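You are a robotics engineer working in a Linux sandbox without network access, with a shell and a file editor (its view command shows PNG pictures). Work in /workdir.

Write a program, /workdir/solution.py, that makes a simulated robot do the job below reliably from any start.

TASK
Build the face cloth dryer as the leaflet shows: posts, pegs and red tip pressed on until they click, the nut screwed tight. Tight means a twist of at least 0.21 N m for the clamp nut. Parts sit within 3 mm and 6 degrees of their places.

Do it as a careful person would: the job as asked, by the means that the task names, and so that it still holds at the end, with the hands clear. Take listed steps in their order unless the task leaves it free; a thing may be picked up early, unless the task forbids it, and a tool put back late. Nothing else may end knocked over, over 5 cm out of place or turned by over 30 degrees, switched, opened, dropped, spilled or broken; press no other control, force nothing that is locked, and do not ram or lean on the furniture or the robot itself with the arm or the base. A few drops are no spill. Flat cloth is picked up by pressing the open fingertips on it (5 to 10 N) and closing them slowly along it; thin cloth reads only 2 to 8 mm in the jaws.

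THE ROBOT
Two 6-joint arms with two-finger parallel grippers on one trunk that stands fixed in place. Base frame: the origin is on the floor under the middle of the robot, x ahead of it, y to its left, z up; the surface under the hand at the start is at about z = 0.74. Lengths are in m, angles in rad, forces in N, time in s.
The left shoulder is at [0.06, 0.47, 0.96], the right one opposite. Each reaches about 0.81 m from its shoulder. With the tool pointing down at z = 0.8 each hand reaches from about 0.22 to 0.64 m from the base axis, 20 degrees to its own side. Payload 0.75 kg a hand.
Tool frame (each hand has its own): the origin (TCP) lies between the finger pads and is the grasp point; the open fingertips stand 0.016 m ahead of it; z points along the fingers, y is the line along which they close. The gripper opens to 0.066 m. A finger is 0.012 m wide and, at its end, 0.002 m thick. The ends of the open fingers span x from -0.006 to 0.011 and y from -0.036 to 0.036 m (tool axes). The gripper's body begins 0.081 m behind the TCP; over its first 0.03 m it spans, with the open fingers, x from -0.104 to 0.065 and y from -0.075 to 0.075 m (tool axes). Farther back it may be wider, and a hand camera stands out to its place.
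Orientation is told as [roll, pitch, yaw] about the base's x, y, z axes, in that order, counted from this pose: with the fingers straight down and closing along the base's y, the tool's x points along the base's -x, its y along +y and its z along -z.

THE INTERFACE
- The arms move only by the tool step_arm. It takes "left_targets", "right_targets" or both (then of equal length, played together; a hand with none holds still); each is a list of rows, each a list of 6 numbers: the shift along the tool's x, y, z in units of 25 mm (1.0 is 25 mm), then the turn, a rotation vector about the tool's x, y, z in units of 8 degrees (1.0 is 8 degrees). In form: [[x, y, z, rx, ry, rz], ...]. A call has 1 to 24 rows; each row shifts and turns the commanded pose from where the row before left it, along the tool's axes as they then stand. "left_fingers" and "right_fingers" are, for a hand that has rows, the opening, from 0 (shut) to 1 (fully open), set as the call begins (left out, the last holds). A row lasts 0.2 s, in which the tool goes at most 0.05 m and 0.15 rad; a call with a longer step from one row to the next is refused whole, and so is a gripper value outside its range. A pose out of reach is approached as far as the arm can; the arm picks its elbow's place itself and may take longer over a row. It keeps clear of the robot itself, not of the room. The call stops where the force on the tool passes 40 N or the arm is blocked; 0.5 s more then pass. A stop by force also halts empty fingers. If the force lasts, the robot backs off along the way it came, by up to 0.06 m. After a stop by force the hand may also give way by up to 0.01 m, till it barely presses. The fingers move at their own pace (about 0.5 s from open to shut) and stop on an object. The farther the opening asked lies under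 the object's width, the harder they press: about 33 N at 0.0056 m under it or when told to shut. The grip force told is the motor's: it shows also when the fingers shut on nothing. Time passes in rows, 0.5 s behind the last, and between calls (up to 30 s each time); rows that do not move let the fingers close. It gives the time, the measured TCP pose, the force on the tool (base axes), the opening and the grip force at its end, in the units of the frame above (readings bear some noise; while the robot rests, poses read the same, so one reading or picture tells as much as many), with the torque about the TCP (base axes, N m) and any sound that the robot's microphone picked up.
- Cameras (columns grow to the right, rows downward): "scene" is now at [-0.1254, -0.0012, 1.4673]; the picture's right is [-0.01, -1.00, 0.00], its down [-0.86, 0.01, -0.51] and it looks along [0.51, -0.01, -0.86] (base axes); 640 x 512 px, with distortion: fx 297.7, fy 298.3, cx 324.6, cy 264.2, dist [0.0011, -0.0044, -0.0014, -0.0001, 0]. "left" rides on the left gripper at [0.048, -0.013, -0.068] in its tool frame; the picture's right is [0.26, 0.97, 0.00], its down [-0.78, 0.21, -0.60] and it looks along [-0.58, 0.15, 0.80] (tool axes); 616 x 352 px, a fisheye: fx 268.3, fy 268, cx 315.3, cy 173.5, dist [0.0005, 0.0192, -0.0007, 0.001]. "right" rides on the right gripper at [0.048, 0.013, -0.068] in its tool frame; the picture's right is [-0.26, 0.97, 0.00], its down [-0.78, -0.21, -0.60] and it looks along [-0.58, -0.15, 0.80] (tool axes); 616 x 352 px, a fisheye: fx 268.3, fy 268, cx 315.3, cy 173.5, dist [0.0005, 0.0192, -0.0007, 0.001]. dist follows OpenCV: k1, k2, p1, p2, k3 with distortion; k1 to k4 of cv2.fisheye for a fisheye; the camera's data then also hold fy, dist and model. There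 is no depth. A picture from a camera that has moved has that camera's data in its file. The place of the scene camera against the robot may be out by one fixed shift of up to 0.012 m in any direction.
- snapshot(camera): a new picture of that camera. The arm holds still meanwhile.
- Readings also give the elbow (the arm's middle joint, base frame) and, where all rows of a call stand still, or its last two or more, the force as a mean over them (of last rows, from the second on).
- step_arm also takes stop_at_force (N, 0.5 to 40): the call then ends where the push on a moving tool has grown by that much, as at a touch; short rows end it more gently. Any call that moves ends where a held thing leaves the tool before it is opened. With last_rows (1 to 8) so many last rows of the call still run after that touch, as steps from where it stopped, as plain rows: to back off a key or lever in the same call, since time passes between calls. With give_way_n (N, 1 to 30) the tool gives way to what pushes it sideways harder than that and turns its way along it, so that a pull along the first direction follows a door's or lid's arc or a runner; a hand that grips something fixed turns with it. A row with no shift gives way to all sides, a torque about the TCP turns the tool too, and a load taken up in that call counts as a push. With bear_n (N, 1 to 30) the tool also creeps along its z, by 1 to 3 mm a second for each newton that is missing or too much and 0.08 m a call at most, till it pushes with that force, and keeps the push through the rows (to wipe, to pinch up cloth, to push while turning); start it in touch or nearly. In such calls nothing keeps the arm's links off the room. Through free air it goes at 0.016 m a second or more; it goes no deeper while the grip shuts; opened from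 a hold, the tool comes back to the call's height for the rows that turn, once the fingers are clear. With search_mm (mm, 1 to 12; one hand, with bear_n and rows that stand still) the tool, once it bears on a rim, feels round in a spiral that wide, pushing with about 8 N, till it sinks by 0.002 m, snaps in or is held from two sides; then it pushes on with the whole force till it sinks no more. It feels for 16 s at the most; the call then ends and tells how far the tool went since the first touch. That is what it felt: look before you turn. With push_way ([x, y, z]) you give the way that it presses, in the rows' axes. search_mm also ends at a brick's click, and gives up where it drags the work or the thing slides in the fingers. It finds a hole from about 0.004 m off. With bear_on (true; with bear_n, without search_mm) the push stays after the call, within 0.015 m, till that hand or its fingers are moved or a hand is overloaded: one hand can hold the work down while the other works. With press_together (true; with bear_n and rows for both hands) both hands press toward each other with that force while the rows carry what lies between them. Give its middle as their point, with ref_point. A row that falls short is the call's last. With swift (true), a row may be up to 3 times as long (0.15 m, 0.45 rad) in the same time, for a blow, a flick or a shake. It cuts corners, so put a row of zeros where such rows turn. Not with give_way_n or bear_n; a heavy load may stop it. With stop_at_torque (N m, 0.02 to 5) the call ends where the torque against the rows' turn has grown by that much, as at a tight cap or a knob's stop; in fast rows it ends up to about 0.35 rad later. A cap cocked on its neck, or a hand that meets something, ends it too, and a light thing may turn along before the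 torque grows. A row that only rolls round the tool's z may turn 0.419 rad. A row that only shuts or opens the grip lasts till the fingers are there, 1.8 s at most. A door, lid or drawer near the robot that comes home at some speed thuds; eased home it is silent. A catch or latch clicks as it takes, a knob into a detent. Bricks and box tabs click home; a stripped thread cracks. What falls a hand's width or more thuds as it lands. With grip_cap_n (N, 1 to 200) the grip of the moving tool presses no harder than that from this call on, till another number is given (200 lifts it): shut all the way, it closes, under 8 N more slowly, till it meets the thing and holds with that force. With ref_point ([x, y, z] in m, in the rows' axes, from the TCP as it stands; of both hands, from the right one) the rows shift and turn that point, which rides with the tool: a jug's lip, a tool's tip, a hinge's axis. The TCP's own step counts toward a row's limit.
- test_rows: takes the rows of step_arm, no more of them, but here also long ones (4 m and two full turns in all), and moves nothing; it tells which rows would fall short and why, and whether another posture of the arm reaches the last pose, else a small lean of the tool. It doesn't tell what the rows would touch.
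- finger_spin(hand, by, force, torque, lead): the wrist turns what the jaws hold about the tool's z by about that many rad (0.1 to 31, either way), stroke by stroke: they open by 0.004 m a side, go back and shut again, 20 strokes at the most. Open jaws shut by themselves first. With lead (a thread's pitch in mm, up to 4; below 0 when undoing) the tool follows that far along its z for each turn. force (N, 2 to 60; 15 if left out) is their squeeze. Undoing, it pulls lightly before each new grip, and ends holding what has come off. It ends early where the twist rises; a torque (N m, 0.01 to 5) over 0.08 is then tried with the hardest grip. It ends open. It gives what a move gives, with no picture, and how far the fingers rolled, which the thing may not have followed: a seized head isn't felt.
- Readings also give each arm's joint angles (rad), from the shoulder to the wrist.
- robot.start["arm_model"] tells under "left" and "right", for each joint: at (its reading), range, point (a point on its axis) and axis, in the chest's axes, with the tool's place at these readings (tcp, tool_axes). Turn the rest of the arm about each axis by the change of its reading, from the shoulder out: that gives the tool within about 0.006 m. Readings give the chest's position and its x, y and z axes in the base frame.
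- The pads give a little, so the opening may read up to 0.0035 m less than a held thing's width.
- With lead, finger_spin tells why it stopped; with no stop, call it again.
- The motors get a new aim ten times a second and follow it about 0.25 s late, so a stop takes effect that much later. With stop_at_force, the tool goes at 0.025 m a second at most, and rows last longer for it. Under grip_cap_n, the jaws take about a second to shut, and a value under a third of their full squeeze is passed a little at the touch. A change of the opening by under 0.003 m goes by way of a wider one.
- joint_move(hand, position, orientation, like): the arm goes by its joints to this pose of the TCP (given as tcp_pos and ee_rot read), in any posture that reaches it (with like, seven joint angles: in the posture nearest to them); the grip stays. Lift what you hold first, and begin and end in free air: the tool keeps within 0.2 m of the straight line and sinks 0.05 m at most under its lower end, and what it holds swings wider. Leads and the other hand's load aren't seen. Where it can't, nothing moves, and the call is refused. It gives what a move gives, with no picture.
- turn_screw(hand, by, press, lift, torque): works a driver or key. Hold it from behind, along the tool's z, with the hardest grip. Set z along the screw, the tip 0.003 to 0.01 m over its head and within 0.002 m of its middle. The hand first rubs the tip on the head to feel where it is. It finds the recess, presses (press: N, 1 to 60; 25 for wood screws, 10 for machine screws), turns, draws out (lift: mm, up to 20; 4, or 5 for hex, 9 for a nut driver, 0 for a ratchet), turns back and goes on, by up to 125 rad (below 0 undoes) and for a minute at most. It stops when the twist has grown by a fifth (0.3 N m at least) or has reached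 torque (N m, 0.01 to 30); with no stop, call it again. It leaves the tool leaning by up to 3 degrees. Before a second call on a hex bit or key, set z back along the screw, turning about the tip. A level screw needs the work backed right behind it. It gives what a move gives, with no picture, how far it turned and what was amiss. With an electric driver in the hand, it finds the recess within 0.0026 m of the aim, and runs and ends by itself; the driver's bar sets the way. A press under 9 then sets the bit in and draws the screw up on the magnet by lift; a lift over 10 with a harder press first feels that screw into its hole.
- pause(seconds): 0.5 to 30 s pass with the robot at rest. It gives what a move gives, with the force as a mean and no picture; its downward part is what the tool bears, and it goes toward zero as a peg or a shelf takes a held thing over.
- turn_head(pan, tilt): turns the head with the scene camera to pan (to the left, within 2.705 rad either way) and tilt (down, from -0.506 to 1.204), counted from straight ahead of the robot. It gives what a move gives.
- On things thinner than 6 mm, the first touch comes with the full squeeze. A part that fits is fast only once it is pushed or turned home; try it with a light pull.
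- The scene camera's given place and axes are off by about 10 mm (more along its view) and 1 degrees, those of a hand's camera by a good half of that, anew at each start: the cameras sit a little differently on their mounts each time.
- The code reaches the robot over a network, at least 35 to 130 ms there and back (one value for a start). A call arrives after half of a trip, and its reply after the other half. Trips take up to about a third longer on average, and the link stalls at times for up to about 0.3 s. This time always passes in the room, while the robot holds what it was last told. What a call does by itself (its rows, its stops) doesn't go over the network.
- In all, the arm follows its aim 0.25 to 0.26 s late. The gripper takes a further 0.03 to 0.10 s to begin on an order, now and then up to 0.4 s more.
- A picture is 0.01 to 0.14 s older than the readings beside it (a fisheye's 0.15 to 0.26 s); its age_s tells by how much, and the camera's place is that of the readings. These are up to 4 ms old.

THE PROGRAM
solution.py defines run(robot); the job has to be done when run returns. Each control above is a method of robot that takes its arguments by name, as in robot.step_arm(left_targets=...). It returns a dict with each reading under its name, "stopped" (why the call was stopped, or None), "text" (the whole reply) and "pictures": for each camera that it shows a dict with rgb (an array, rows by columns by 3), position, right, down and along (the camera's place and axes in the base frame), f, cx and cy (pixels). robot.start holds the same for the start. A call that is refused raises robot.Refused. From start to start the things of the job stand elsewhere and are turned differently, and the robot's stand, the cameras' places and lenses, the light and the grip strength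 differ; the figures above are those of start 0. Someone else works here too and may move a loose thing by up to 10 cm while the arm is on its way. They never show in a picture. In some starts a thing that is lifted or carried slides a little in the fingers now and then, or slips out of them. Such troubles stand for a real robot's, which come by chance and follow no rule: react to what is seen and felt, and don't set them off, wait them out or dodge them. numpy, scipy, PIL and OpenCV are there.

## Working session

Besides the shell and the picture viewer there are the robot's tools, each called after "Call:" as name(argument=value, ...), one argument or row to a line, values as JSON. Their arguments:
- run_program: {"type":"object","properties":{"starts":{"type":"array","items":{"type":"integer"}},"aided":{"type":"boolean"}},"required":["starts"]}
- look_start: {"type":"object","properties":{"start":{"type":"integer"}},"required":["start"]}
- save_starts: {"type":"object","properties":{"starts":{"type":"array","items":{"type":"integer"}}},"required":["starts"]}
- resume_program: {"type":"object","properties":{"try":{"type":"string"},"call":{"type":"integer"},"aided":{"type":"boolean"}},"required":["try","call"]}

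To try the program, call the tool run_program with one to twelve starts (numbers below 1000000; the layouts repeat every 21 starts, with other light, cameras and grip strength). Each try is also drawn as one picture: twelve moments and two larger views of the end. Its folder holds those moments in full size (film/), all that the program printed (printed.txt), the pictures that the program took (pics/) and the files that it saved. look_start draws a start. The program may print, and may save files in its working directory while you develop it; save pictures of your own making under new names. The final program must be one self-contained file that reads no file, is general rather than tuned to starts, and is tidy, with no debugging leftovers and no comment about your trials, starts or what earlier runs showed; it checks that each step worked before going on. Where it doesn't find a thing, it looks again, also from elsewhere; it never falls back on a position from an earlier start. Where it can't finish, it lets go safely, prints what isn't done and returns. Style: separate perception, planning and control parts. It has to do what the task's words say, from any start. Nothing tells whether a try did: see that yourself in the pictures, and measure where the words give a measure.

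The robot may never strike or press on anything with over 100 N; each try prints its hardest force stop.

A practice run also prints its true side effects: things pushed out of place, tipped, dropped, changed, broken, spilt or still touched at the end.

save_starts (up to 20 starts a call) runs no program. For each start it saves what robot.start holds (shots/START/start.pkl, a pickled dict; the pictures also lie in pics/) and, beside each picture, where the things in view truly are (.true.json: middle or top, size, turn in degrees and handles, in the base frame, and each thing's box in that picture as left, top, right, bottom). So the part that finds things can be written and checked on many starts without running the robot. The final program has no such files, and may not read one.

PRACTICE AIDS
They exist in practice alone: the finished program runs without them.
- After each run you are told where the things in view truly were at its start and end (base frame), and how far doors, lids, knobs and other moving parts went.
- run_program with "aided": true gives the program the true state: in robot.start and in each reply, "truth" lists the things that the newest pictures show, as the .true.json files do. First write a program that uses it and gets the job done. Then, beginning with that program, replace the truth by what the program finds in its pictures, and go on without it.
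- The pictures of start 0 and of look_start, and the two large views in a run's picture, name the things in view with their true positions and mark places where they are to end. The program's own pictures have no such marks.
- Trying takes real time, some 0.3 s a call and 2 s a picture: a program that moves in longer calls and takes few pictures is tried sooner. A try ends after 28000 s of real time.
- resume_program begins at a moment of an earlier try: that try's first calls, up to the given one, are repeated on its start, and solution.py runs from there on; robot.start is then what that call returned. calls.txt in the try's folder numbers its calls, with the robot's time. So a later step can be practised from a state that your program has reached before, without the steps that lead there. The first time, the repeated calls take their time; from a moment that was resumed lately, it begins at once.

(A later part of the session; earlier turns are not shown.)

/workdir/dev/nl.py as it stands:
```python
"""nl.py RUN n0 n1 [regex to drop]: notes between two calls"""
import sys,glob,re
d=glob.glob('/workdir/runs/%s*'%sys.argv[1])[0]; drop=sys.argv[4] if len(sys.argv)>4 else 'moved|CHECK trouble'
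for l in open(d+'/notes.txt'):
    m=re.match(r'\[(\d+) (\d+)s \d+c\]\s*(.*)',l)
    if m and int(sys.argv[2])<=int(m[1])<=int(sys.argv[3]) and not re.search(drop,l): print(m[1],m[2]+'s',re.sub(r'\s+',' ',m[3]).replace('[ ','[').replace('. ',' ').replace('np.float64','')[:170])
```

```bash
cd /workdir/dev; python nl.py 033_start50 20 420 'moved|CHECK trouble|^board|^dryer|^dragged|^tug|^fits' | cut -c1-150 | head -120; sed -n 22,32p /workdir/runs/033_start50/calls.txt | cut -c1-200
```

```text
26 44s step_arm ['stopped in row 6 (left hand): the force on the tool passed its limit at 50 N (the readings are from after the ']
28 46s step_arm ['stopped in row 4 (left hand): the force on the tool passed its limit at 50 N (the readings are from after the ']
58 97s CHECK survey
58 97s site [0.398 -0.136 0.74 ] from [0.408 -0.098 0.739] [0.694, 0.475]
58 97s tidy dish [0.619 0.243 0.757] later 1.4
58 97s tidy arm [0.62 -0.133 0.748] later 7.3
60 132s look arm 0.97 [-11.4 -93.9 -6.3 164.8 -19.1 64.2]
63 140s look arm 0.74 [0.1 -0.3 0.3 1.3 0.8 -0.4]
63 140s drag arm [0.643 -0.082 0.745] [-0.064 0.064 0 ] [0.613 1.131 0.866 -0.354 0.41 0.646] False
66 144s dragged [0 0 0 0 0 0.]
67 146s dragged [-17 19.6 -0.1 -0 0.1 0.4]
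68 147s dragged [-32.6 34.8 -0.1 -0.1 0.1 0.2]
69 149s dragged [-48.6 50.5 -0.2 -0.1 0.1 0.3]
73 157s dryer [-0 0.3 -0.1 0 0 -2 ] 0.9151924937705403 ((0.9159621794422983), 352)
73 157s board board 0.0009246696835799595 ((0.8429398493537203), 486) ((0.8471242816662511), 486)
73 157s board rack 0.0011108895178850164 ((0.8482705214140043), 1449) ((0.8204139480557857), 1449)
73 157s search ['arm'] [0.472 -0.19 ] [0.752 0.09 ]
88 195s tidy arm [0.538 -0.099 0.745] later inf
91 204s look arm 0.90 [-5.4 0.9 -0.6 0.2 0.4 2.7]
95 209s grip arm right miss [0.5 -0.4 0.3] width 5.4/6.6
103 221s tidy cover [0.474 0.445 0.75 ] later inf
103 221s ferry inf + 0.01
103 221s ferry inf + 0.01
103 221s ferry inf + 0.01
103 221s ferry inf + 0.14
103 221s ferry inf + 0.15
103 221s ferry 0.23 + 0.22
105 228s look cover 1.00 [0.4 1.1 -2.5 0.1 0.1 0.4]
112 236s grip cover left miss [1.6 1.1 0.3] width 36.5/36.4
121 250s tidy cover [0.454 0.034 0.747] later inf
127 266s look cover 0.89 [0.1 0.3 -0.9 1.3 -0.2 0.9]
132 272s grip cover right miss [1.2 1 0.2] width 37.0/36.4
140 285s tidy nut [0.322 0.304 0.748] later inf
140 285s ferry inf + 0.01
140 285s ferry inf + 0.01
140 285s ferry inf + 0.02
140 285s ferry inf + 0.02
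140 285s ferry inf + 0.02
140 285s ferry 0.10 + 0.04
143 296s look nut 0.94 [1.1 -0.5 0.4 -0.2 -1.8 0.1]
149 302s grip nut left miss [0.5 -0.1 -0.5] width 30.2/31.0
157 316s tidy nut [0.42 0.02 0.747] later inf
162 328s look nut 0.85 [-0.2 -0.2 -0.9 -3.1 1.5 0.2]
168 334s grip nut right miss [-2.9 0.1 -1.5] width 31.0/31.0
176 347s tidy red tip [0.534 0.049 0.747] later inf
178 353s look red tip 0.90 [0.3 0 1.4 -0 0.8 0.1]
185 360s grip red tip left miss [2.7 -0.8 -1.5] width 16.7/17.0
193 373s tidy peg [0.589 -0.215 0.751] later inf
197 382s look peg 0.74 [-0.5 0.3 0.1 -0.7 -0.8 0.4]
204 390s grip peg right miss [0.9 -1.3 -0.8] width 0.0/15.0
206 392s !! trying again: the fingers missed the peg
211 404s dryer [-0 0.3 -0.1 0 0 -2 ] 0.9121801955563867 ((0.9158875847116792), 352)
211 404s board board 0.0009000962196274442 ((0.8391421252470211), 486) ((0.845365761860409), 486)
211 404s board rack 0.0011804543071011198 ((0.8371940850182747), 1449) ((0.808287771119497), 1449)
211 404s site [0.398 -0.136 0.74 ] from [0.408 -0.098 0.739] [0.694, 0.475]
211 404s tidy dish [0.619 0.243 0.757] later 1.4
211 404s tidy peg [0.588 -0.215 0.751] later inf
214 418s look peg 0.19 [5.9 -18.8 -11.8 16.9 92.2 -147.2]
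214 418s !! trying again: the peg is not where it was seen
217 425s dryer [-0 0.3 -0.1 0 0 -2.2] 0.916205909773239 ((0.9193726589108393), 352)
217 425s board board 0.0009010833283689124 ((0.8338580639765751), 486) ((0.84668901706662), 486)
217 425s board rack 0.001221405582007229 ((0.8395152045590605), 1449) ((0.8067000335567976), 1449)
217 425s search ['peg'] [0.448 -0.355] [0.728 -0.075]
230 458s site [0.398 -0.136 0.74 ] from [0.408 -0.098 0.739] [0.694, 0.475]
230 458s tidy dish [0.619 0.243 0.757] later 1.4
230 458s tidy peg [0.546 -0.173 0.747] later inf
233 472s look peg 0.75 [-0.8 0.4 0.3 0 1 0.1]
236 476s grip peg right miss [1 0.4 -0.7] width 29.0/30.3
244 490s tidy peg [0.638 -0.186 0.748] later 2.6
248 496s look peg 0.78 [-0.6 -0.7 -1.3 -1 -0.8 -0.2]
251 500s grip peg right miss [0.1 1 -0.3] width 28.8/30.3
267 522s look foot 0.85 [-0.5 0 -0.7 0.1 0.1 4.4]
270 526s grip foot right miss [-1.1 0.1 0.1] width 29.7/29.2
271 528s tug 5.0 [0.004 -0.013 -0 ]
272 529s tug 5.0 [0.005 -0.01 -0 ]
273 530s tug 6.5 [0.005 -0.01 -0 ]
274 531s tug 8.0 [0.005 -0.01 -0 ]
275 532s tug 9.5 [0.005 -0.01 -0 ]
276 533s tug 11.0 [0.005 -0.009 -0 ]
277 534s tug 11.0 [0.005 -0.006 -0 ]
278 535s tug 12.5 [0.005 -0.006 -0 ]
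279 536s tug 14.0 [0.005 -0.006 -0 ]
280 537s tug 14.0 [0.005 -0.003 -0 ]
284 540s foot 0.84 [0.394 -0.132 0.739]
284 540s site [0.394 -0.132 0.739] from [0.394 -0.132 0.739] [0.689, 0.475]
284 540s tidy dish [0.619 0.243 0.757] later 1.1
284 540s tidy arm [0.618 -0.133 0.75 ] later 3.2
288 552s look arm 0.00 [-0 -0.1 -0 0 -0 0.2]
288 552s !! trying again: the arm is not where it was seen
291 559s dryer [0.8 -0.2 -0.1 0 0 -1.6] 0.9120601995091705 ((0.9265923331532826), 354)
291 559s board board 0.0009411379004407028 ((0.8402949690746409), 486) ((0.8354914565383305), 486)
291 559s board rack 0.0012083135841784443 ((0.8372853867340971), 1449) ((0.8130815913274293), 1449)
291 559s search ['arm'] [0.478 -0.273] [0.758 0.007]
307 602s site [0.394 -0.132 0.739] from [0.394 -0.132 0.739] [0.689, 0.475]
307 602s tidy dish [0.619 0.243 0.757] later 1.1
307 602s tidy arm [0.584 -0.079 0.75 ] later inf
309 612s look arm 0.73 [0.1 -0.1 0.2 -1.1 1.4 -0.3]
316 619s grip arm right miss [-2.9 0.4 -0.9] width 9.6/11.1
324 632s CHECK foot
324 632s pick dish 1.15 left [[0.67, 0.01]]
326 642s look dish 0.76 [0.4 -0.5 0.8 -0.2 0.3 0.1]
331 648s grip dish left miss [-0.1 -0.7 -1 ] width 38.1/39.5
335 660s step_arm ['stopped in row 16 (left hand): the held thing left the tool; the commanded pose is now the measured one']
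335 660s !! trying again: the dish slipped out of the left hand
339 667s dryer [1.8 0.1 -0 0 0 -1.6] 0.4139471119511109 ((0.4465418356455601), 354)
339 667s board board 0.0010218072304334913 ((0.8685605606868527), 486) ((0.873971309201644), 486)
339 667s board rack 0.001264453800389309 ((0.8372829822813539), 1449) ((0.8148221868505624), 1449)
339 667s search ['dish'] [0.297 -0.276] [0.532 0.004]
356 707s closer dish [0.417 -0.121 0.756]
370 747s search ['dish'] [0.297 -0.651] [0.784 0.533]
400 812s closer dish [0.415 -0.114 0.759]
414 851s !! trying again: no dish is to be found
415 851s dryer [1.8 0.1 0 0 0 -1.5] 0.3987730870741707 ((0.4401509764046929), 354)
415 851s board board 0.0009173025513794508 ((0.8687044530356541), 486) ((0.8741956574749825), 486)
415 851s board rack 0.0013057304372164347 ((0.8354724348986742), 1449) ((0.8135302912557723), 1449)
415 851s search ['dish'] [0.297 -0.651] [0.784 0.533]
22 38.1 s snapshot
23 40.1 s step_arm
24 41.2 s joint_move
25 42.1 s step_arm
26 43.8 s step_arm
27 44.6 s joint_move
28 45.9 s step_arm
29 46.7 s joint_move
30 48.1 s step_arm
31 48.1 s snapshot
32 50.1 s step_arm
```

```bash
cd /workdir/src; cat e_search.py j_scout.py | head -c 29900
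```

```text
# ======================================================================
# Perception: finding things in pictures
# ======================================================================

def rotations(vectors):
    return Rotation.from_rotvec(vectors).as_matrix()


def ground_at(places, bodies, table):
    """The height of the table, or of a board among these bodies, at these places."""
    ground = np.full(places.shape[:-1], table)
    for board in (body for body in bodies if body.colour == "wood"):
        local = apply(inv(board.pose), places)[..., :2]
        ground[((local > board.shape.low[:2] + 2 * MM) & (local < board.shape.high[:2] - 2 * MM)).all(-1)] = board.pose[2, 3]
    return ground


def balance_white(rig, pictures, table):
    """Set the rig's white to the shade of the bare table."""
    points = grid([0.3, -0.55, table], [0.8, 0.55, table], 8 * MM).reshape(-1, 3)
    shades = []
    for picture in pictures:
        pixels = picture.project(points)
        shades.append(picture.lookup(cv2.blur(picture.rgb, (5, 5)), pixels[picture.lookup(picture.clear, pixels)]) + 4.0)
    shades = np.vstack(shades)
    tint = np.log(shades[:, [0, 2]] / shades[:, 1:2])
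    plain = (np.abs(tint - [-0.05, -0.1]) < [0.35, 0.25]).all(1)
    plain &= shades[:, 1] > 0.6 * np.percentile(shades[plain, 1], 80)
    plain &= np.abs(tint[:, 0] - np.percentile(tint[plain, 0], 30)) < 0.03
    rig.white = np.median(shades[plain], 0)
    for picture in pictures:
        picture.refresh()


def covered(picture, bodies, grow=2, first=0):
    """The mask of all that these bodies take up in the picture, from their first solid on; of a board, only its sockets count."""
    mask = np.zeros(picture.clear.shape, np.uint8)
    to_camera = inv(picture.pose)
    for body in bodies:
        for skin in body.shape.coarse_skins[first:-1 if body.colour == "wood" else None]:
            seen = apply(to_camera @ body.pose, skin)
            seen = seen[seen[:, 2] > 0.1 * np.linalg.norm(seen, axis=1)]
            if len(seen) > 2:
                cv2.fillConvexPoly(mask, cv2.convexHull(picture.pixels(seen).round().astype(np.int32)), 1)
    return cv2.dilate(mask, np.ones((2 * grow + 1,) * 2, np.uint8)) > 0


class Judge:
    """Rates rival poses of a body by how much of its colour they cover and how many edges they match."""

    PLAIN_AREA = 18

    def __init__(self, pictures, body, others):
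        self.pictures, self.others, self.gains = pictures, [other for other in others if other is not body], []
        near = [other for other in self.others if np.linalg.norm(other.middle - body.middle) < 0.25]
        for picture in pictures if body.colour else ():
            shows, blockers = picture.colour(body.colour), in_the_way(picture, body, near)
            own = shows * ~covered(picture, [other for other in self.others if other.colour == body.colour], 0) * picture.clear
            before = covered(picture, [other for other in blockers if not behind(picture, other, body)])
            self.gains.append((picture, own, (1 - shows) * picture.clear, before, blockers))

    def coverage(self, trials):
        totals = np.zeros(len(trials))
        for picture, own, foreign, before, _ in self.gains:
            gain = own - foreign * ~before
            totals += [gain[covered(picture, [trial], 0)].sum() for trial in trials]
        return totals / max(totals.max(), 1)

    def limb_area(self, trial):
        """The area in mm² over which the limbs show beside the bar, less that over which they should and do not."""
        points, total = apply(trial.pose, trial.shape.limbs[0]), 0
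        for picture, own, foreign, _, blockers in self.gains:
            pixels = picture.project(points)
            seen = ~picture.lookup(covered(picture, [trial], 1, -1), pixels) & ~hidden(points, picture.pose[:3, 3], blockers, MM)
            total += trial.shape.limbs[1] * seen @ (picture.lookup(own, pixels) - picture.lookup(foreign, pixels))
        return total

    def merits(self, trials):
        return self.coverage(trials) + [support(self.pictures, trial, self.others)[0] for trial in trials]

    def _refitted(self, trials):
        for trial in trials:
            Fit(self.pictures, {trial: spread(3, 8)}, self.others, steady=True).run((), (3, 2, 1.5, 1.2))
        return trials

    def reconsider(self, body):
        """Give the body that one of its lookalike poses which explains the pictures best."""
        trials = [body.moved(body.pose @ change) for change in body.shape.lookalikes]
        best = trials[:1] + self._refitted([trials[1 + i] for i in np.argsort(-self.coverage(trials)[1:])[:3]])
        body.pose = best[np.argmax(self.merits(best) + 0.03 * np.eye(len(best))[0])].pose

    def heed_limbs(self, body):
        """Give the body another of its lookalike poses only if its limbs plainly show so; tell whether they do."""
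        trials = [body.moved(body.pose @ change) for change in body.shape.lookalikes]
        areas = np.array([self.limb_area(trial) for trial in trials])
        needed, areas[1::2] = max(areas[0] + self.PLAIN_AREA, -self.PLAIN_AREA), areas[1::2] - 40
        rivals = self._refitted([trials[1 + i] for i in np.argsort(-areas[1:])[:4] if areas[1 + i] > needed - 80])
        merits = {rival: area + 150 * support(self.pictures, rival, self.others)[0]
                  for rival, area in zip(rivals, map(self.limb_area, rivals)) if area > needed}
        body.pose = max(merits, key=merits.get, default=body).pose
        return bool(merits)


def behind(picture, body, other):
    eye = picture.pose[:3, 3]
    return np.linalg.norm(body.middle - eye) > np.linalg.norm(other.middle - eye) + body.shape.radius


def find_boards(picture, table, size=(317 * MM, 266 * MM), cell=4 * MM):
    """Frames at the middles of the two wooden boards, the left one first; None if not both show."""
    peaks = []
    plane = grid([-0.45, -0.9, 0], [0.45, 0.9, 0], cell)[:, :, 0]
    inner, outer = (tuple(int((side + grown) / cell) | 1 for side in size[::-1]) for grown in (0, 0.04))
    for yaw in np.arange(-30, 31, 1.5) * DEG:
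        points = apply(frame(rz(yaw), (0.55, 0, table + 8 * MM)), plane)
        pixels = picture.project(points.reshape(-1, 3)).reshape(*plane.shape[:2], 2)
        gain = (picture.lookup(picture.colour("wood"), pixels) - picture.lookup(picture.colour("table"), pixels))
        gain = gain * picture.lookup(picture.clear, pixels)
        within, around = (cv2.boxFilter(gain, -1, box, normalize=False) for box in (inner, outer))
        score = within / np.prod(inner) - (around - within) / (np.prod(outer) - np.prod(inner))
        for _ in range(2):
            best = np.unravel_index(score.argmax(), score.shape)
            peaks.append((score[best], frame(rz(yaw), points[best])))
            score[:, max(best[1] - inner[0], 0):best[1] + inner[0]] = -1
    peaks.sort(key=lambda peak: -peak[0])
    second = next(peak for peak in peaks if np.linalg.norm((peak[1] - peaks[0][1])[:3, 3]) > size[1])
    return sorted([peaks[0][1], second[1]], key=lambda T: -T[1, 3]) if second[0] > 0.6 else None


def find_leaflet(picture, shape, table, rack):
    """The pose behind the rack at which the card's face best covers white, with bare table round it."""
    _, y1, z1 = shape.high
    slope = shape.corners[0][shape.corners[0][:, 2].argmax(), 0] / z1
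    face = np.array([[z * slope, y, z] for z in np.linspace(0.01, z1 / 2, 5) for y in np.linspace(0.01 - y1, y1 - 0.01, 15)])
    around = np.array([[-0.012, y, 0] for y in np.linspace(-y1, y1, 20)] +
                      [[x, side * (y1 + 0.03), 0] for x in np.linspace(0, 0.06, 5) for side in (1, -1)])
    white, places = picture.colour("white"), grid([0.3, -0.2, 0], [0.5, 0.08, 0], 6 * MM).reshape(-1, 3)
    places = places + [*rack[:2, 3], table]
    best = (0, None)
    for yaw in np.arange(-14, 15, 2) * DEG:
        share = [picture.lookup(white, picture.project((places[:, None] + probes @ rz(yaw).T).reshape(-1, 3)))
                 .reshape(len(places), -1).mean(1) for probes in (face, around)]
        score = share[0] - 0.5 * share[1]
        if score.max() > best[0]:
            best = (score.max(), frame(rz(yaw), places[score.argmax()]))
    return best[1]


def find_table_edge(pictures, guess, span):
    """A frame on the table's edge, with its x pointing into the table, from one that is roughly so."""
    plane = grid([-0.1, span[0], 0], [0.1, span[1], 0], 2 * MM)[:, ::10, 0]
    shows, sees = np.zeros(plane.shape[:2]), np.full(plane.shape[:2], 1e-3)
    for picture in pictures:
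        pixels = picture.project(apply(guess, plane.reshape(-1, 3))).reshape(*plane.shape[:2], 2)
        shade = picture.lookup(picture.luma_chroma[..., 0], pixels) / picture.rig.white.mean()
        sees += picture.lookup(picture.clear, pixels)
        shows += picture.lookup(picture.clear, pixels) * ramp(shade, 0.4, 0.7)
    total = np.cumsum(shows / sees, 0)
    step = (total[16:] - 2 * total[8:-8] + total[:-16]) / 8 * (sees[:-16] > 0.5)
    x, y, _ = plane[step.argmax(0) + 8, np.arange(plane.shape[1])][step.max(0) > 0.4].T
    if len(x) < 6:
        return None
    slope = theilslopes(x, y)[0]
    return guess @ frame(rz(-slope), (np.median(x - slope * y), 0, 0))


class Finder:
    """Finds loose things of one shape and colour in a few pictures.

    The pictures vote on which cells of space hold the colour, poses are tried against these cells,
    and the best ones are fitted to the edges in the pictures, which confirm them or not.
    """

    CELL = 1.5 * MM
    LIKELY, CERTAIN = 0.5, 0.65

    def __init__(self, pictures, known, table, rng):
        self.pictures, self.known, self.table, self.rng = pictures, list(known), table, rng
        self.hints = []

    def _weights(self, picture, points, pixels):
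        return picture.lookup(self._free[picture], pixels) * ramp(np.linalg.norm(points - picture.pose[:3, 3], axis=1), 0.75, 0.25)

    def _votes(self, colour, points, pictures):
        shows, sees = np.zeros(len(points)), np.zeros(len(points))
        for picture in pictures:
            pixels = picture.project(points)
            weight = self._weights(picture, points, pixels)
            sees += weight
            shows += weight * picture.lookup(picture.colour(colour), pixels)
        return (shows / (sees + 0.15)) ** 2

    def _patches(self, colour, low, high):
        """Boxes on the table over which the colour shows, the largest first."""
        plane = grid([*low, 0], [*high, 0], 4 * MM)[:, :, 0]
        layers = [self._votes(colour, plane.reshape(-1, 3) + EZ * (self.table + height * MM), self.pictures)
                  for height in (6, 16, 28)]
        marked = (np.max(layers, 0).reshape(plane.shape[:2]) > 0.4).astype(np.uint8)
        count, labels = cv2.connectedComponents(cv2.dilate(marked, np.ones((5, 5), np.uint8)))
        patches = [plane[(labels == i) & (marked > 0)] for i in range(1, count)]
        return sorted((patch for patch in patches if len(patch) > 4), key=len, reverse=True)

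    def _guesses(self, body, patch, upright):
        """The few distinct poses that best fill the patch's cells."""
        shape, rng = body.shape, self.rng
        cell = max(self.CELL, shape.radius / 25)
        low = np.r_[patch.min(0)[:2] - 0.02, self.table - 0.015]
        cells = grid(low, np.r_[patch.max(0)[:2] + 0.02, self.table + 0.07], cell)
        patch = patch + EZ * self.table
        pictures = sorted(self.pictures, key=lambda p: -self._weights(p, patch, p.project(patch)).sum())[:6]
        coarse = self._votes(body.colour, cells[::2, ::2, ::2].reshape(-1, 3), pictures) > 0.1
        near = binary_dilation(coarse.reshape(cells[::2, ::2, ::2].shape[:3]))
        near = near[np.ix_(*(np.arange(n) // 2 for n in cells.shape[:3]))]
        filled = np.zeros(near.shape)
        filled[near] = self._votes(body.colour, cells[near], pictures)
        filled[[0, -1]] = filled[:, [0, -1]] = filled[:, :, [0, -1]] = 0
        seeds = cells[(filled > 0.4) & (cells[..., 2] > self.table) & (cells[..., 2] < self.table + 0.05)]
        if len(seeds) < 5:
            return []
        inner, shell = shape.probes
        probes, ground = np.vstack([inner, shell]), ground_at(cells[:, :, 0], self.known, self.table)
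        worth = np.r_[np.full(len(inner), 1 / len(inner)), np.full(len(shell), -0.5 / len(shell))]

        def score(R, p):
            if len(p) > 2000:
                return np.concatenate([score(R[i:i + 2000], p[i:i + 2000]) for i in range(0, len(p), 2000)])
            at = probes @ R.transpose(0, 2, 1) + p[:, None]
            i, j, k = np.clip(((at - low) / cell + 0.5).astype(int), 0, np.array(filled.shape) - 1).transpose(2, 0, 1)
            lowest = (at[..., 2] - ground[i, j])[:, :len(inner)].min(1)
            astray = 0.3 * ramp(lowest, 0, -6 * MM) + 0.2 * ramp(lowest, 5 * MM, 20 * MM) + 3 * (p[:, 2] - self.table - 0.015)
            astray = astray + upright * (ramp(R[:, 2, 2], 0.95, 0.8) + 0.1 * ramp(R[:, 2, 2], 1, 0.95) ** 0.5)
            return filled[i, j, k] @ worth - astray

        count = 4000 if upright else 30000
        rests = shape.rests[:1] if upright else shape.rests
        R = rotations(rng.uniform(-np.pi, np.pi, (count, 1)) * EZ) @ rests[rng.integers(len(rests), size=count)]
        R = rotations(rng.normal(size=(count, 3)) * rng.choice([0, 0.1, 0.3], (count, 1))) @ R
        p = seeds[rng.integers(len(seeds), size=count)] - (R @ inner[rng.integers(len(inner), size=count), :, None])[..., 0]
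        scores = score(R, p)
        for keep, size in ((500, 5), (350, 4), (250, 3), (180, 2), (120, 1.5), (90, 1), (70, 0.7)):
            keep //= 4 if upright else 1
            best = np.argsort(-scores)[:keep]
            steps = rng.normal(size=(keep, 24, 6)) * size * MM * (rng.random((keep, 24, 6)) < 0.5)
            steps[:, 0] = 0
            turns = (steps[..., 3:] * shape.turn_scale).reshape(-1, 3)
            R, p = R[best].repeat(24, 0) @ rotations(turns), p[best].repeat(24, 0) + steps[..., :3].reshape(-1, 3)
            scores = score(R, p)
            winners = scores.reshape(keep, 24).argmax(1) + 24 * np.arange(keep)
            R, p, scores = R[winners], p[winners], scores[winners]
        guesses = []
        for i in np.argsort(-scores):
            pose = frame(R[i], p[i]) @ shift(*-shape.middle)
            if scores[i] > max(0.3, scores.max() - 0.15) and all(shape.differs(pose, other) for other in guesses):
                guesses.append(pose)
        return guesses[:3]

    def _rested(self, body, pose):
        """The pose tipped into the nearest of the body's rests."""
        down = min((pose[:3, :3] @ -R[2] for R in body.shape.rests), key=lambda way: way[2])
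        middle = apply(pose, body.shape.middle)
        return frame(turn_onto(down, -EZ), middle) @ shift(*-middle) @ pose

    def _confirmed(self, body, guesses):
        """The best of the guesses once fitted to the edges, and the share of these that the pictures confirm."""
        trials = [body.moved(pose) for pose in guesses]
        pictures = best_pictures(self.pictures, trials[0], 4)
        judge, jitters = Judge(pictures, trials[0], self.known), [picture.jitter for picture in pictures]
        for trial in trials:
            Fit(pictures, {trial: spread(4, 5 if body.kind.stands else 8)}, self.known, steady=True).run((5, 3), (2.5, 2, 1.5, 1.2))
            judge.reconsider(trial)
        trials.append(body.moved(guesses[0]))
        Fit(pictures, {trials[-1]: spread(3, 5)}, self.known, steady=True).lock_on(self.rng).run((), (1.2,))
        best = trials[judge.merits(trials).argmax()]
        rested, results = self._rested(body, best.pose), []
        rivals = [self._rested(body, rested @ change) for change in body.shape.lookalikes[::2]] if body.shape.spine is not None else []
        for pose in [best.pose] + rivals:
            best.pose = pose
            Fit(pictures, {best: spread(2, 3)}, self.known, jitter=4).run((4, 3) if results else (), (2.5, 2, 1.5, 1.2))
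            share, count = support(pictures, best, self.known)
            results.append((share * min(1, count / 40), best.pose))
            for picture, jitter in zip(pictures, jitters):
                picture.jitter = jitter
            if results[0][0] > self.CERTAIN:
                break
        share, best.pose = max(results, key=lambda result: result[0])
        if body.shape.limbed:
            judge.heed_limbs(best)
        return share, best.pose

    def find(self, bodies, low, high, upright=False):
        """Give poses to as many of these like bodies as show between two corners, and note where else their colour shows."""
        waiting, weak, colour = list(bodies), [], bodies[0].colour
        self._free = {picture: picture.clear & ~covered(picture, picture.other_hands) for picture in self.pictures}
        self._mask(self.known, colour)
        patches = self._patches(colour, low, high)
        while waiting and (patches or weak):
            body = waiting[0]
            if patches:
                patch = patches.pop(0)
                guesses = self._guesses(body, patch, upright) if len(patch) * (4 * MM) ** 2 > 0.25 * body.shape.least_shadow else []
                share, pose = self._confirmed(body, guesses) if guesses else (0, None)
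                if share < self.CERTAIN:
                    weak = sorted(weak + [(share, pose, patch)] * bool(guesses), key=lambda trial: trial[0])
                    continue
            else:
                share, pose, patch = weak.pop()
                if share < self.LIKELY:
                    self.hints.append((body.name, apply(pose, body.shape.middle)))
                    continue
            self._take(waiting, pose)
            rest = patch[body.shape.distance(apply(inv(pose), np.c_[patch[:, :2], np.full(len(patch), body.middle[2])])) > 6 * MM]
            if len(rest) > 4:
                patches.insert(0, rest)

    def _mask(self, bodies, colour):
        """Leave out the pixels that known bodies explain, or in which they may hide the colour."""
        for picture, free in self._free.items():
            free &= ~covered(picture, [body for body in bodies if body.colour in (colour, "white", None) or colour not in TINTS])
            free &= ~covered(picture, bodies, 1) | (picture.colour(colour) > 0.5)

    def _take(self, waiting, pose):
        body = waiting.pop(0)
        body.pose = pose
        self.known.append(body)
        self._mask([body], body.colour)


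def best_pictures(pictures, body, count):
    """The pictures that show most of the body, and largest."""
    points = apply(body.pose, body.shape.probes[0] + body.shape.middle)
    worth = [p.lookup(p.clear, p.project(points)).mean() ** 2 / np.linalg.norm(p.pose[:3, 3] - body.middle)
             for p in pictures]
    return [pictures[i] for i in np.argsort(worth)[::-1][:count] if worth[i] > 0]


# ======================================================================
# Looking: taking pictures where they are needed, and keeping the world up to date
# ======================================================================

def held_doubt(hand):
    """How far a held part may lie from where it is thought to: it can slide on the pads and turn between them."""
    tool = hand.tool
    to_middle = about_origin(apply(tool, FINGERTIP) - hand.load.middle)
    return to_middle @ spread([3, 1, 3], [4, 8, 2.5], tool[:3, :3]) @ to_middle.T


def square_up(hand):
    """Lay the pads flat on a part that is held for joining, with its axis along or across them; tell the doubt that is left."""
    part, closing, tip = hand.load, hand.tool[:3, 1], apply(hand.tool, FINGERTIP)
    axis = part.pose[:3, 2]
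    along = abs(axis @ closing) > 0.7
    across = hand.tool[:3, 2] if along else unit(axis - closing * (axis @ closing))
    part.pose = frame(turn_onto(axis, closing * np.sign(axis @ closing) if along else across), tip) @ shift(*-tip) @ part.pose
    hand.grip, to_middle = inv(part.pose) @ hand.tool, about_origin(tip - part.middle)
    turns = [0.7, 8, 0.7 if along else 3]
    return to_middle @ spread([3, 0.7, 3], turns, np.c_[np.cross(closing, across), closing, across]) @ to_middle.T


class Scout:
    FAINT, SURE, PLAIN = 0.35, 0.45, 0.57

    def __init__(self, link, world, planner, mover, rng):
        self.link, self.world, self.planner, self.mover, self.rng = link, world, planner, mover, rng
        self.overview = None
        self.lenses = {hand: Picture(link.robot.start["pictures"][hand.name], hand.rig, hand.joints, WIDE_OPEN)
                       for hand in world.hands}

    def _layer(self, height):
        """An obstacle that stands for all that may lie on the table unseen."""
        return Body("unseen", slab_shape(0, 700, 0, 1500, -20, height), pose=self.world.table.pose)

    def _corners(self):
        world = self.world
        return (np.array([world.front_edge - 0.01, world.table.pose[1, 3] + 0.02]),
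                np.array([world.rack.middle[0] + 0.27, world.board.middle[1] + 0.3]))

    def survey(self):
        """Find the boards, learn the errors of both arms and their cameras, and find every part."""
        world = self.world
        for hand in world.hands:
            self.mover.travel(hand, hand.rest, WIDE_OPEN, [self._layer(150)], may_send_away=False)
        self.overview = self._find_furniture()
        pictures = self._tour(*self._corners(), 16)
        self._calibrate(pictures, self.overview)
        self._find(pictures, *self._corners())
        every = [body for body in world.things(world.leaflet) if body.colour]
        Fit(pictures, {body: spread(3, 5) if isinstance(body, Part) else spread([3, 3, 0.3], [0.1, 0.1, 1]) for body in every},
            world.things(*every), rigs=[hand.rig for hand in world.hands]).run((), (2, 1.5, 1.2))
        self._look_closer(self._find(pictures, *self._corners()))
        if self.missing():
            self._search(*self._corners(), 12)

    def _find_furniture(self):
        world = self.world
        for pan, tilt in ((-0.1, 0.95), (-0.1, 0.8), (0.1, 1.05)):
            self.link.call("turn_head", pan=pan, tilt=tilt)
            picture = self.link.scene_picture()
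            balance_white(picture.rig, [picture], world.height)
            boards = self._boards_in(picture)
            if not boards:
                continue
            world.board.pose, world.rack.pose = (board.pose for board in boards)
            world.leaflet.pose = find_leaflet(picture, world.leaflet.shape, world.height, world.rack.pose)
            corner = self._table_corner([picture])
            if corner is not None and world.leaflet.pose is not None:
                world.set_table(corner @ shift(y=15 * MM))
                self._expect_posts()
                return picture
        raise Trouble("the table and its two boards are not to be seen")

    def _boards_in(self, picture):
        """Copies of the board and of the rack, placed where the picture shows them; none if it does not."""
        world = self.world
        boards = [body.moved(middle @ shift(*-body.shape.middle[:2]))
                  for body, middle in zip((world.board, world.rack), find_boards(picture, world.height) or ())]
        if boards:
            Fit([picture], {body: spread([12, 12, 0.5], [0.1, 0.1, 2]) for body in boards}, steady=True).run((8, 5, 3), (2, 1.5))
        return boards

    def _table_corner(self, pictures):
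        """The frame at the table's near right corner, or None."""
        x, y, z = *self.world.rack.pose[:2, 3], self.world.height
        front = find_table_edge(pictures, shift(x - 0.08, y, z), (-0.3, 0.6))
        side = find_table_edge(pictures, frame(rz(np.pi / 2), (x, y - 0.42, z)), (-0.4, 0.04))
        return None if front is None or side is None else front @ shift(y=apply(inv(front), side[:3, 3])[1])

    def _expect_posts(self):
        for name, y in (("short post", 0.0), ("threaded post", -60 * MM)):
            self.world.parts[name][0].pose = self.world.board.pose @ frame(rz(np.pi / 2), (0, y, 0))

    def _tour(self, low, high, count):
        """Pictures of a stretch of the table, from the hands that hold nothing."""
        world, unseen = self.world, [self._layer(55)]
        hands = [hand for hand in world.hands if not hand.load]
        cells = grid([*low, world.height], [*high, world.height], max(np.max(high - low) / 45, 0.01)).reshape(-1, 3)
        pictures = []
        for hand, postures in self.planner.survey_views(hands, self.lenses, cells, count, world.obstacles() + unseen).items():
            for q in postures:
                try:
                    self.mover.make_room(hand, [q])
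                    self.mover.travel(hand, q, WIDE_OPEN, unseen)
                    pictures.append(self.link.picture(hand))
                except Trouble as trouble:
                    print("a view is left out:", trouble)
            if postures:
                self.mover.rest(hand)
        return pictures

    def _calibrate(self, pictures, overview):
        """Fit the rigs to the fingers and the boards, then the other fixed things to the pictures."""
        world, rigs = self.world, [hand.rig for hand in self.world.hands]
        for rig in rigs:
            own = [picture for picture in pictures if picture.rig is rig]
            balance_white(rig, own, world.height)
            Fit(own[:4], {}, rigs=[rig], steady=True).run((40, 25, 15, 8), (4, 3, 2))
            for picture in own:
                picture.refresh()
            balance_white(rig, own, world.height)
        boards = {body: spread([15, 15, 0.3], [0.1, 0.1, 2]) for body in (world.board, world.rack)}
        Fit(pictures, boards, rigs=rigs).run((50, 35, 20, 12, 8, 5), (4, 3, 2, 1.5, 1.2))
        Fit(pictures, {world.leaflet: spread([20, 20, 0.5], [0.1, 0.1, 3])}, steady=True).run((25, 15, 8, 4), (3, 2))
        Fit([overview], {body: spread(0.1, 0.01) for body in boards}, rigs=[overview.rig], steady=True).run((12, 8, 5, 3), (2, 1.5))
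        corner = self._table_corner(pictures + [overview])
        if corner is not None:
            world.set_table(corner)
        self._expect_posts()
        for name in ("short post", "threaded post"):
            post = world.parts[name][0]
            Fit(best_pictures(pictures, post, 5), {post: spread([1.5, 1.5, 0.7], [1, 1, 2])}, world.things(post)).run()
        for lens in self.lenses.values():
            lens.refresh()

    def _find(self, pictures, low, high):
        """Look for all parts that have no known place; tell the names and places of what shows but is not made out."""
        world = self.world
        finder = Finder(pictures, world.things(), world.height, self.rng)
        for name in ("foot", "dish", "hub", "cover", "coupler", "red tip", "nut", "peg", "arm"):
            missing = [part for part in world.parts[name] if part.pose is None]
            if missing:
                near = np.maximum(low, [world.front_edge + 0.01, -9]) if missing[0].colour == "dark" else low
                finder.find(missing, near, high, upright=missing[0].kind.stands)
        return finder.hints

    def _look_closer(self, hints):
        for name, place in hints[:5]:
            if any(part.name == name for part in self.missing()):
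                note(" closer", name, place)
                self._find(self._tour(place[:2] - 0.06, place[:2] + 0.06, 5), place[:2] - 0.09, place[:2] + 0.09)

    def missing(self):
        return [part for parts in self.world.parts.values() for part in parts if part.pose is None]

    def _search(self, low, high, count):
        """Look for the missing parts on a stretch of the table, from new viewpoints."""
        low, high = np.maximum(low, self._corners()[0]), np.minimum(high, self._corners()[1])
        if (high > low).all():
            note(" search", [part.name for part in self.missing()], low, high)
            self._look_closer(self._find(self._tour(low, high, count), low, high))

    def _follow_dryer(self, picture):
        """If the dryer has been shifted, measure it anew."""
        world, foot = self.world, self.world.foot
        dryer, others = together(world.built()), world.things(*world.built())
        before = support([picture], dryer, others)[0]
        for far in (35, 8):
            Fit([picture], {dryer: spread([far, far, 0.3], [0.1, 0.1, 10])}, others, steady=True).lock_on(self.rng)
        note(" dryer", fmt(offset(dryer.pose, foot.pose)), before, support([picture], dryer, others))
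        if np.abs(dryer.pose - foot.pose)[:3, 3].max() > 5 * MM and support([picture], dryer, others)[0] > max(before + 0.12, self.SURE):
            change = dryer.pose @ inv(foot.pose)
            for part in dryer.members:
                part.pose = change @ part.pose
            world.foot_placed &= len(dryer.members) > 1

    def _follow_boards(self, picture):
        """If someone has moved a board, measure it anew, with all that lay on it."""
        world = self.world
        for board, seen in zip((world.board, world.rack), self._boards_in(picture)):
            change, others = seen.pose @ inv(board.pose), world.built()
            corners = apply(board.pose, board.shape.corners[-1])
            note(" board", board.name, np.abs(apply(change, corners) - corners).max(), support([picture], seen, others), support([picture], board, others))
            if np.abs(apply(change, corners) - corners).max() < 12 * MM or (
                    support([picture], seen, others)[0] < support([picture], board, others)[0] + 0.1):
                continue
            lying = world.loose(*(hand.load for hand in world.hands))
            riders = [part for part in lying if ground_at(part.middle[None], [board], 0.0)[0]]
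            for body in [board] + riders:
                body.pose = change @ body.pose
            low, high = board.middle[:2] - 0.22, board.middle[:2] + 0.22
            pictures = self._tour(np.maximum
```

```bash
cd /workdir/src; sed -n '/low, high = board.middle/,$p' j_scout.py; cd /workdir/dev; cat t92.py; python t92.py 033_start50 22 30 | cut -c1-250; python t92.py 033_start50 330 336 | cut -c1-250
```

```text
            low, high = board.middle[:2] - 0.22, board.middle[:2] + 0.22
            pictures = self._tour(np.maximum(low, self._corners()[0]), high, 10)
            Fit(pictures, {board: spread([8, 8, 0.3], [0.1, 0.1, 1.5])}, steady=True).run((20, 12, 8, 5), (3, 2, 1.5, 1.2))
            for part in riders:
                part.pose = board.pose @ inv(seen.pose) @ part.pose
            for part in lying:
                if part.colour and (np.abs(part.middle - board.middle) < 0.21).all():
                    part.pose = None
            self._find(pictures, np.maximum(low, self._corners()[0]), high)

    def search_missing(self, wanted):
        """Look for parts that were just lost, first near by; and all over the table if none of the wanted name is at hand."""
        world = self.world
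        lost = [part for part in self.missing() if part.last_seen is not None]
        if lost or world.foot.doubts or not any(hand.load for hand in world.hands):
            for hand in world.hands:
                self.mover.rest(hand)
            picture = self.link.scene_picture(self.overview.rig)
            if world.foot.pose is not None:
                self._follow_dryer(picture)
                world.foot.doubts = 0
            self._follow_boards(picture)
        for part in lost:
            if part.pose is None:
                self._search(part.last_seen[:2] - 0.14, part.last_seen[:2] + 0.14, 5)
            part.last_seen = None
        spare = [part for part in world.parts[wanted] if part.pose is not None and not part.parent]
        if not spare or world.foot.pose is None or any(part.pose is None for part in lost):
            self._search(*self._corners(), 12)

    def measure(self, pictures, doubts, anchor=0, reconsider=False):
        """Fit bodies to the pictures, exactly so in one picture's frame; tell how well each is confirmed."""
        others = self.world.things(*(member for body in doubts for member in body.members))
        Fit(pictures, doubts, others, anchor=pictures[anchor], jitter=7).lock_on(self.rng).run((), (1.5, 1.2, 1.2))
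        for body in doubts:
            if reconsider and body.shape.spine is not None:
                judge = Judge(pictures, body, others)
                judge.heed_limbs(body) if body.shape.limbed else judge.reconsider(body)
            if body.shape.symmetry == 6 and len(body.members) == 1:
                body.pose = body.pose @ frame(rz(turn_of_holes(pictures, body, others + list(doubts))))
        return [support(pictures, body, others + list(doubts))[0] for body in doubts]

    def measure_joined(self, pictures, part, guide):
        """Fit a part and the guide that it is in as one body, then each by itself within the joint's play."""
        pair, relative = together(guide.members + [part]), inv(guide.pose) @ part.pose
        self.measure(pictures, {pair: spread(3, [1, 1, 3])})
        guide.pose, part.pose = pair.pose, pair.pose @ relative
        return self.measure(pictures, {part: spread([0.7, 0.7, 2.5], [2, 2, 3]), guide: spread([0.5, 0.5, 1.5], 0.3)})

    def measure_crown(self, pictures):
        """Measure the threaded post with all that it carries, which turns a little in its joints."""
        self.world.straighten()
        post = self.world.parts["threaded post"][0]
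        crown = together(self.world.above(post))
        share, = self.measure(pictures, {crown: spread([3, 3, 2], [1, 1, 8])})
        note("  crown %.2f" % share, fmt(offset(crown.pose, post.pose)))
        if share > self.FAINT:
            self.world.correct(post, crown.pose)

    def watch(self, hand, points, eye, acting, postures):
        """Bring a hand to where it sees these points across the sight from an eye, clear of the acting hand in all those postures."""
        world = self.world
        sweep = [body for q in postures for body in acting.bodies(q)]
        blockers = acting.bodies(postures[0]) + [body for body in world.things(acting.load) if body.middle[2] > 0.8]
        for depth in (0.1, 0.15, 0.25):
            q = self.planner.best_view(hand, points, blockers, world.obstacles() + sweep, eye, depth)
            try:
                if q is not None:
                    self.mover.travel(hand, q, WIDE_OPEN, may_send_away=False)
                    return True
            except Trouble as trouble:
                print("a view is left out:", trouble)
        return False
from fv import *
d=rundir(sys.argv[1]); L=load(d)
for n in range(int(sys.argv[2]),int(sys.argv[3])+1):
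    name,k,rep=L[n]; h=k.get('hand') or k.get('camera') or ('left' if 'left_targets' in k else 'right')
    if name=='snapshot' or h=='scene': continue
    print(n,name,h,'t=%.1f'%rep['time'],np.delete(rep[h+'_joint angles'],2),rep[h+'_tcp_pos'],'F',rep[h+'_force'],'op',rep[h+'_opening'],(rep['stopped'] or '')[:30],rep.get('heard') or '')
23 step_arm left t=40.1 [0.286 0.295 1.824 0.452 0.145 2.417] [0.5896, 0.3009, 0.9484] F [8.9, -2.4, -2.1] op 0.0661  
24 joint_move left t=41.2 [ 0.365  0.148  2.056  0.461 -0.122  2.327] [0.5473, 0.2954, 0.9707] F [9.1, -2.5, -2.9] op 0.0661  
25 step_arm left t=42.1 [ 0.38   0.122  2.096  0.476 -0.168  2.288] [0.5389, 0.2943, 0.9745] F [9.6, -3.8, -2.5] op 0.0661  
26 step_arm left t=43.8 [ 0.613  0.14   2.424  0.829 -0.709  2.745] [0.4593, 0.3062, 0.9187] F [-1.3, 0.7, 1.7] op 0.0661 stopped in row 6 (left hand):  
27 joint_move left t=44.6 [ 0.613  0.138  2.423  0.824 -0.705  2.749] [0.46, 0.3054, 0.9195] F [5.7, -4.1, -2.0] op 0.0661  
28 step_arm left t=45.9 [ 0.648  0.134  2.471  0.871 -0.784  2.806] [0.4463, 0.3129, 0.9163] F [-0.2, -1.2, 0.1] op 0.0661 stopped in row 4 (left hand):  
29 joint_move left t=46.7 [ 0.648  0.133  2.47   0.878 -0.782  2.798] [0.4464, 0.3133, 0.9163] F [3.3, -3.7, -5.6] op 0.0661  
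30 step_arm left t=48.1 [ 0.648  0.216  2.557  0.913 -0.749  2.655] [0.4126, 0.3384, 0.8537] F [1.4, -0.5, 3.1] op 0.0661  
330 joint_move left t=646.5 [ 0.204  0.99   1.094  0.77   0.946 -1.684] [0.6142, 0.2404, 0.7687] F [10.7, -1.2, -2.8] op 0.0489  
331 step_arm left t=647.9 [ 0.204  0.99   1.101  0.771  0.939 -1.686] [0.6137, 0.2409, 0.7669] F [9.1, -2.5, -0.5] op 0.0381  
332 step_arm left t=649.5 [ 0.204  0.915  1.114  0.742  0.984 -1.634] [0.6137, 0.2407, 0.8051] F [10.2, -2.6, -6.4] op 0.0381  
333 step_arm right t=653.5 [-0.005 -0.756  1.899  0.002  1.304 -0.002] [0.2984, -0.4707, 1.1898] F [3.3, 1.3, 4.2] op 0.0206  
334 step_arm left t=655.3 [ 0.202  0.717  0.923  0.625  1.271 -1.358] [0.6145, 0.2418, 0.967] F [1.5, -0.6, -5.7] op 0.0381  
335 step_arm left t=659.9 [ 1.19   1.004  0.887 -0.567  0.66   0.831] [0.3769, -0.1435, 0.8287] F [3.6, -8.9, 0.8] op 0.0 stopped in row 16 (left hand): 
336 joint_move left t=660.7 [ 1.19   1.004  0.89  -0.569  0.658  0.838] [0.3769, -0.1429, 0.8279] F [4.7, -12.9, -2.8] op 0.0  
```

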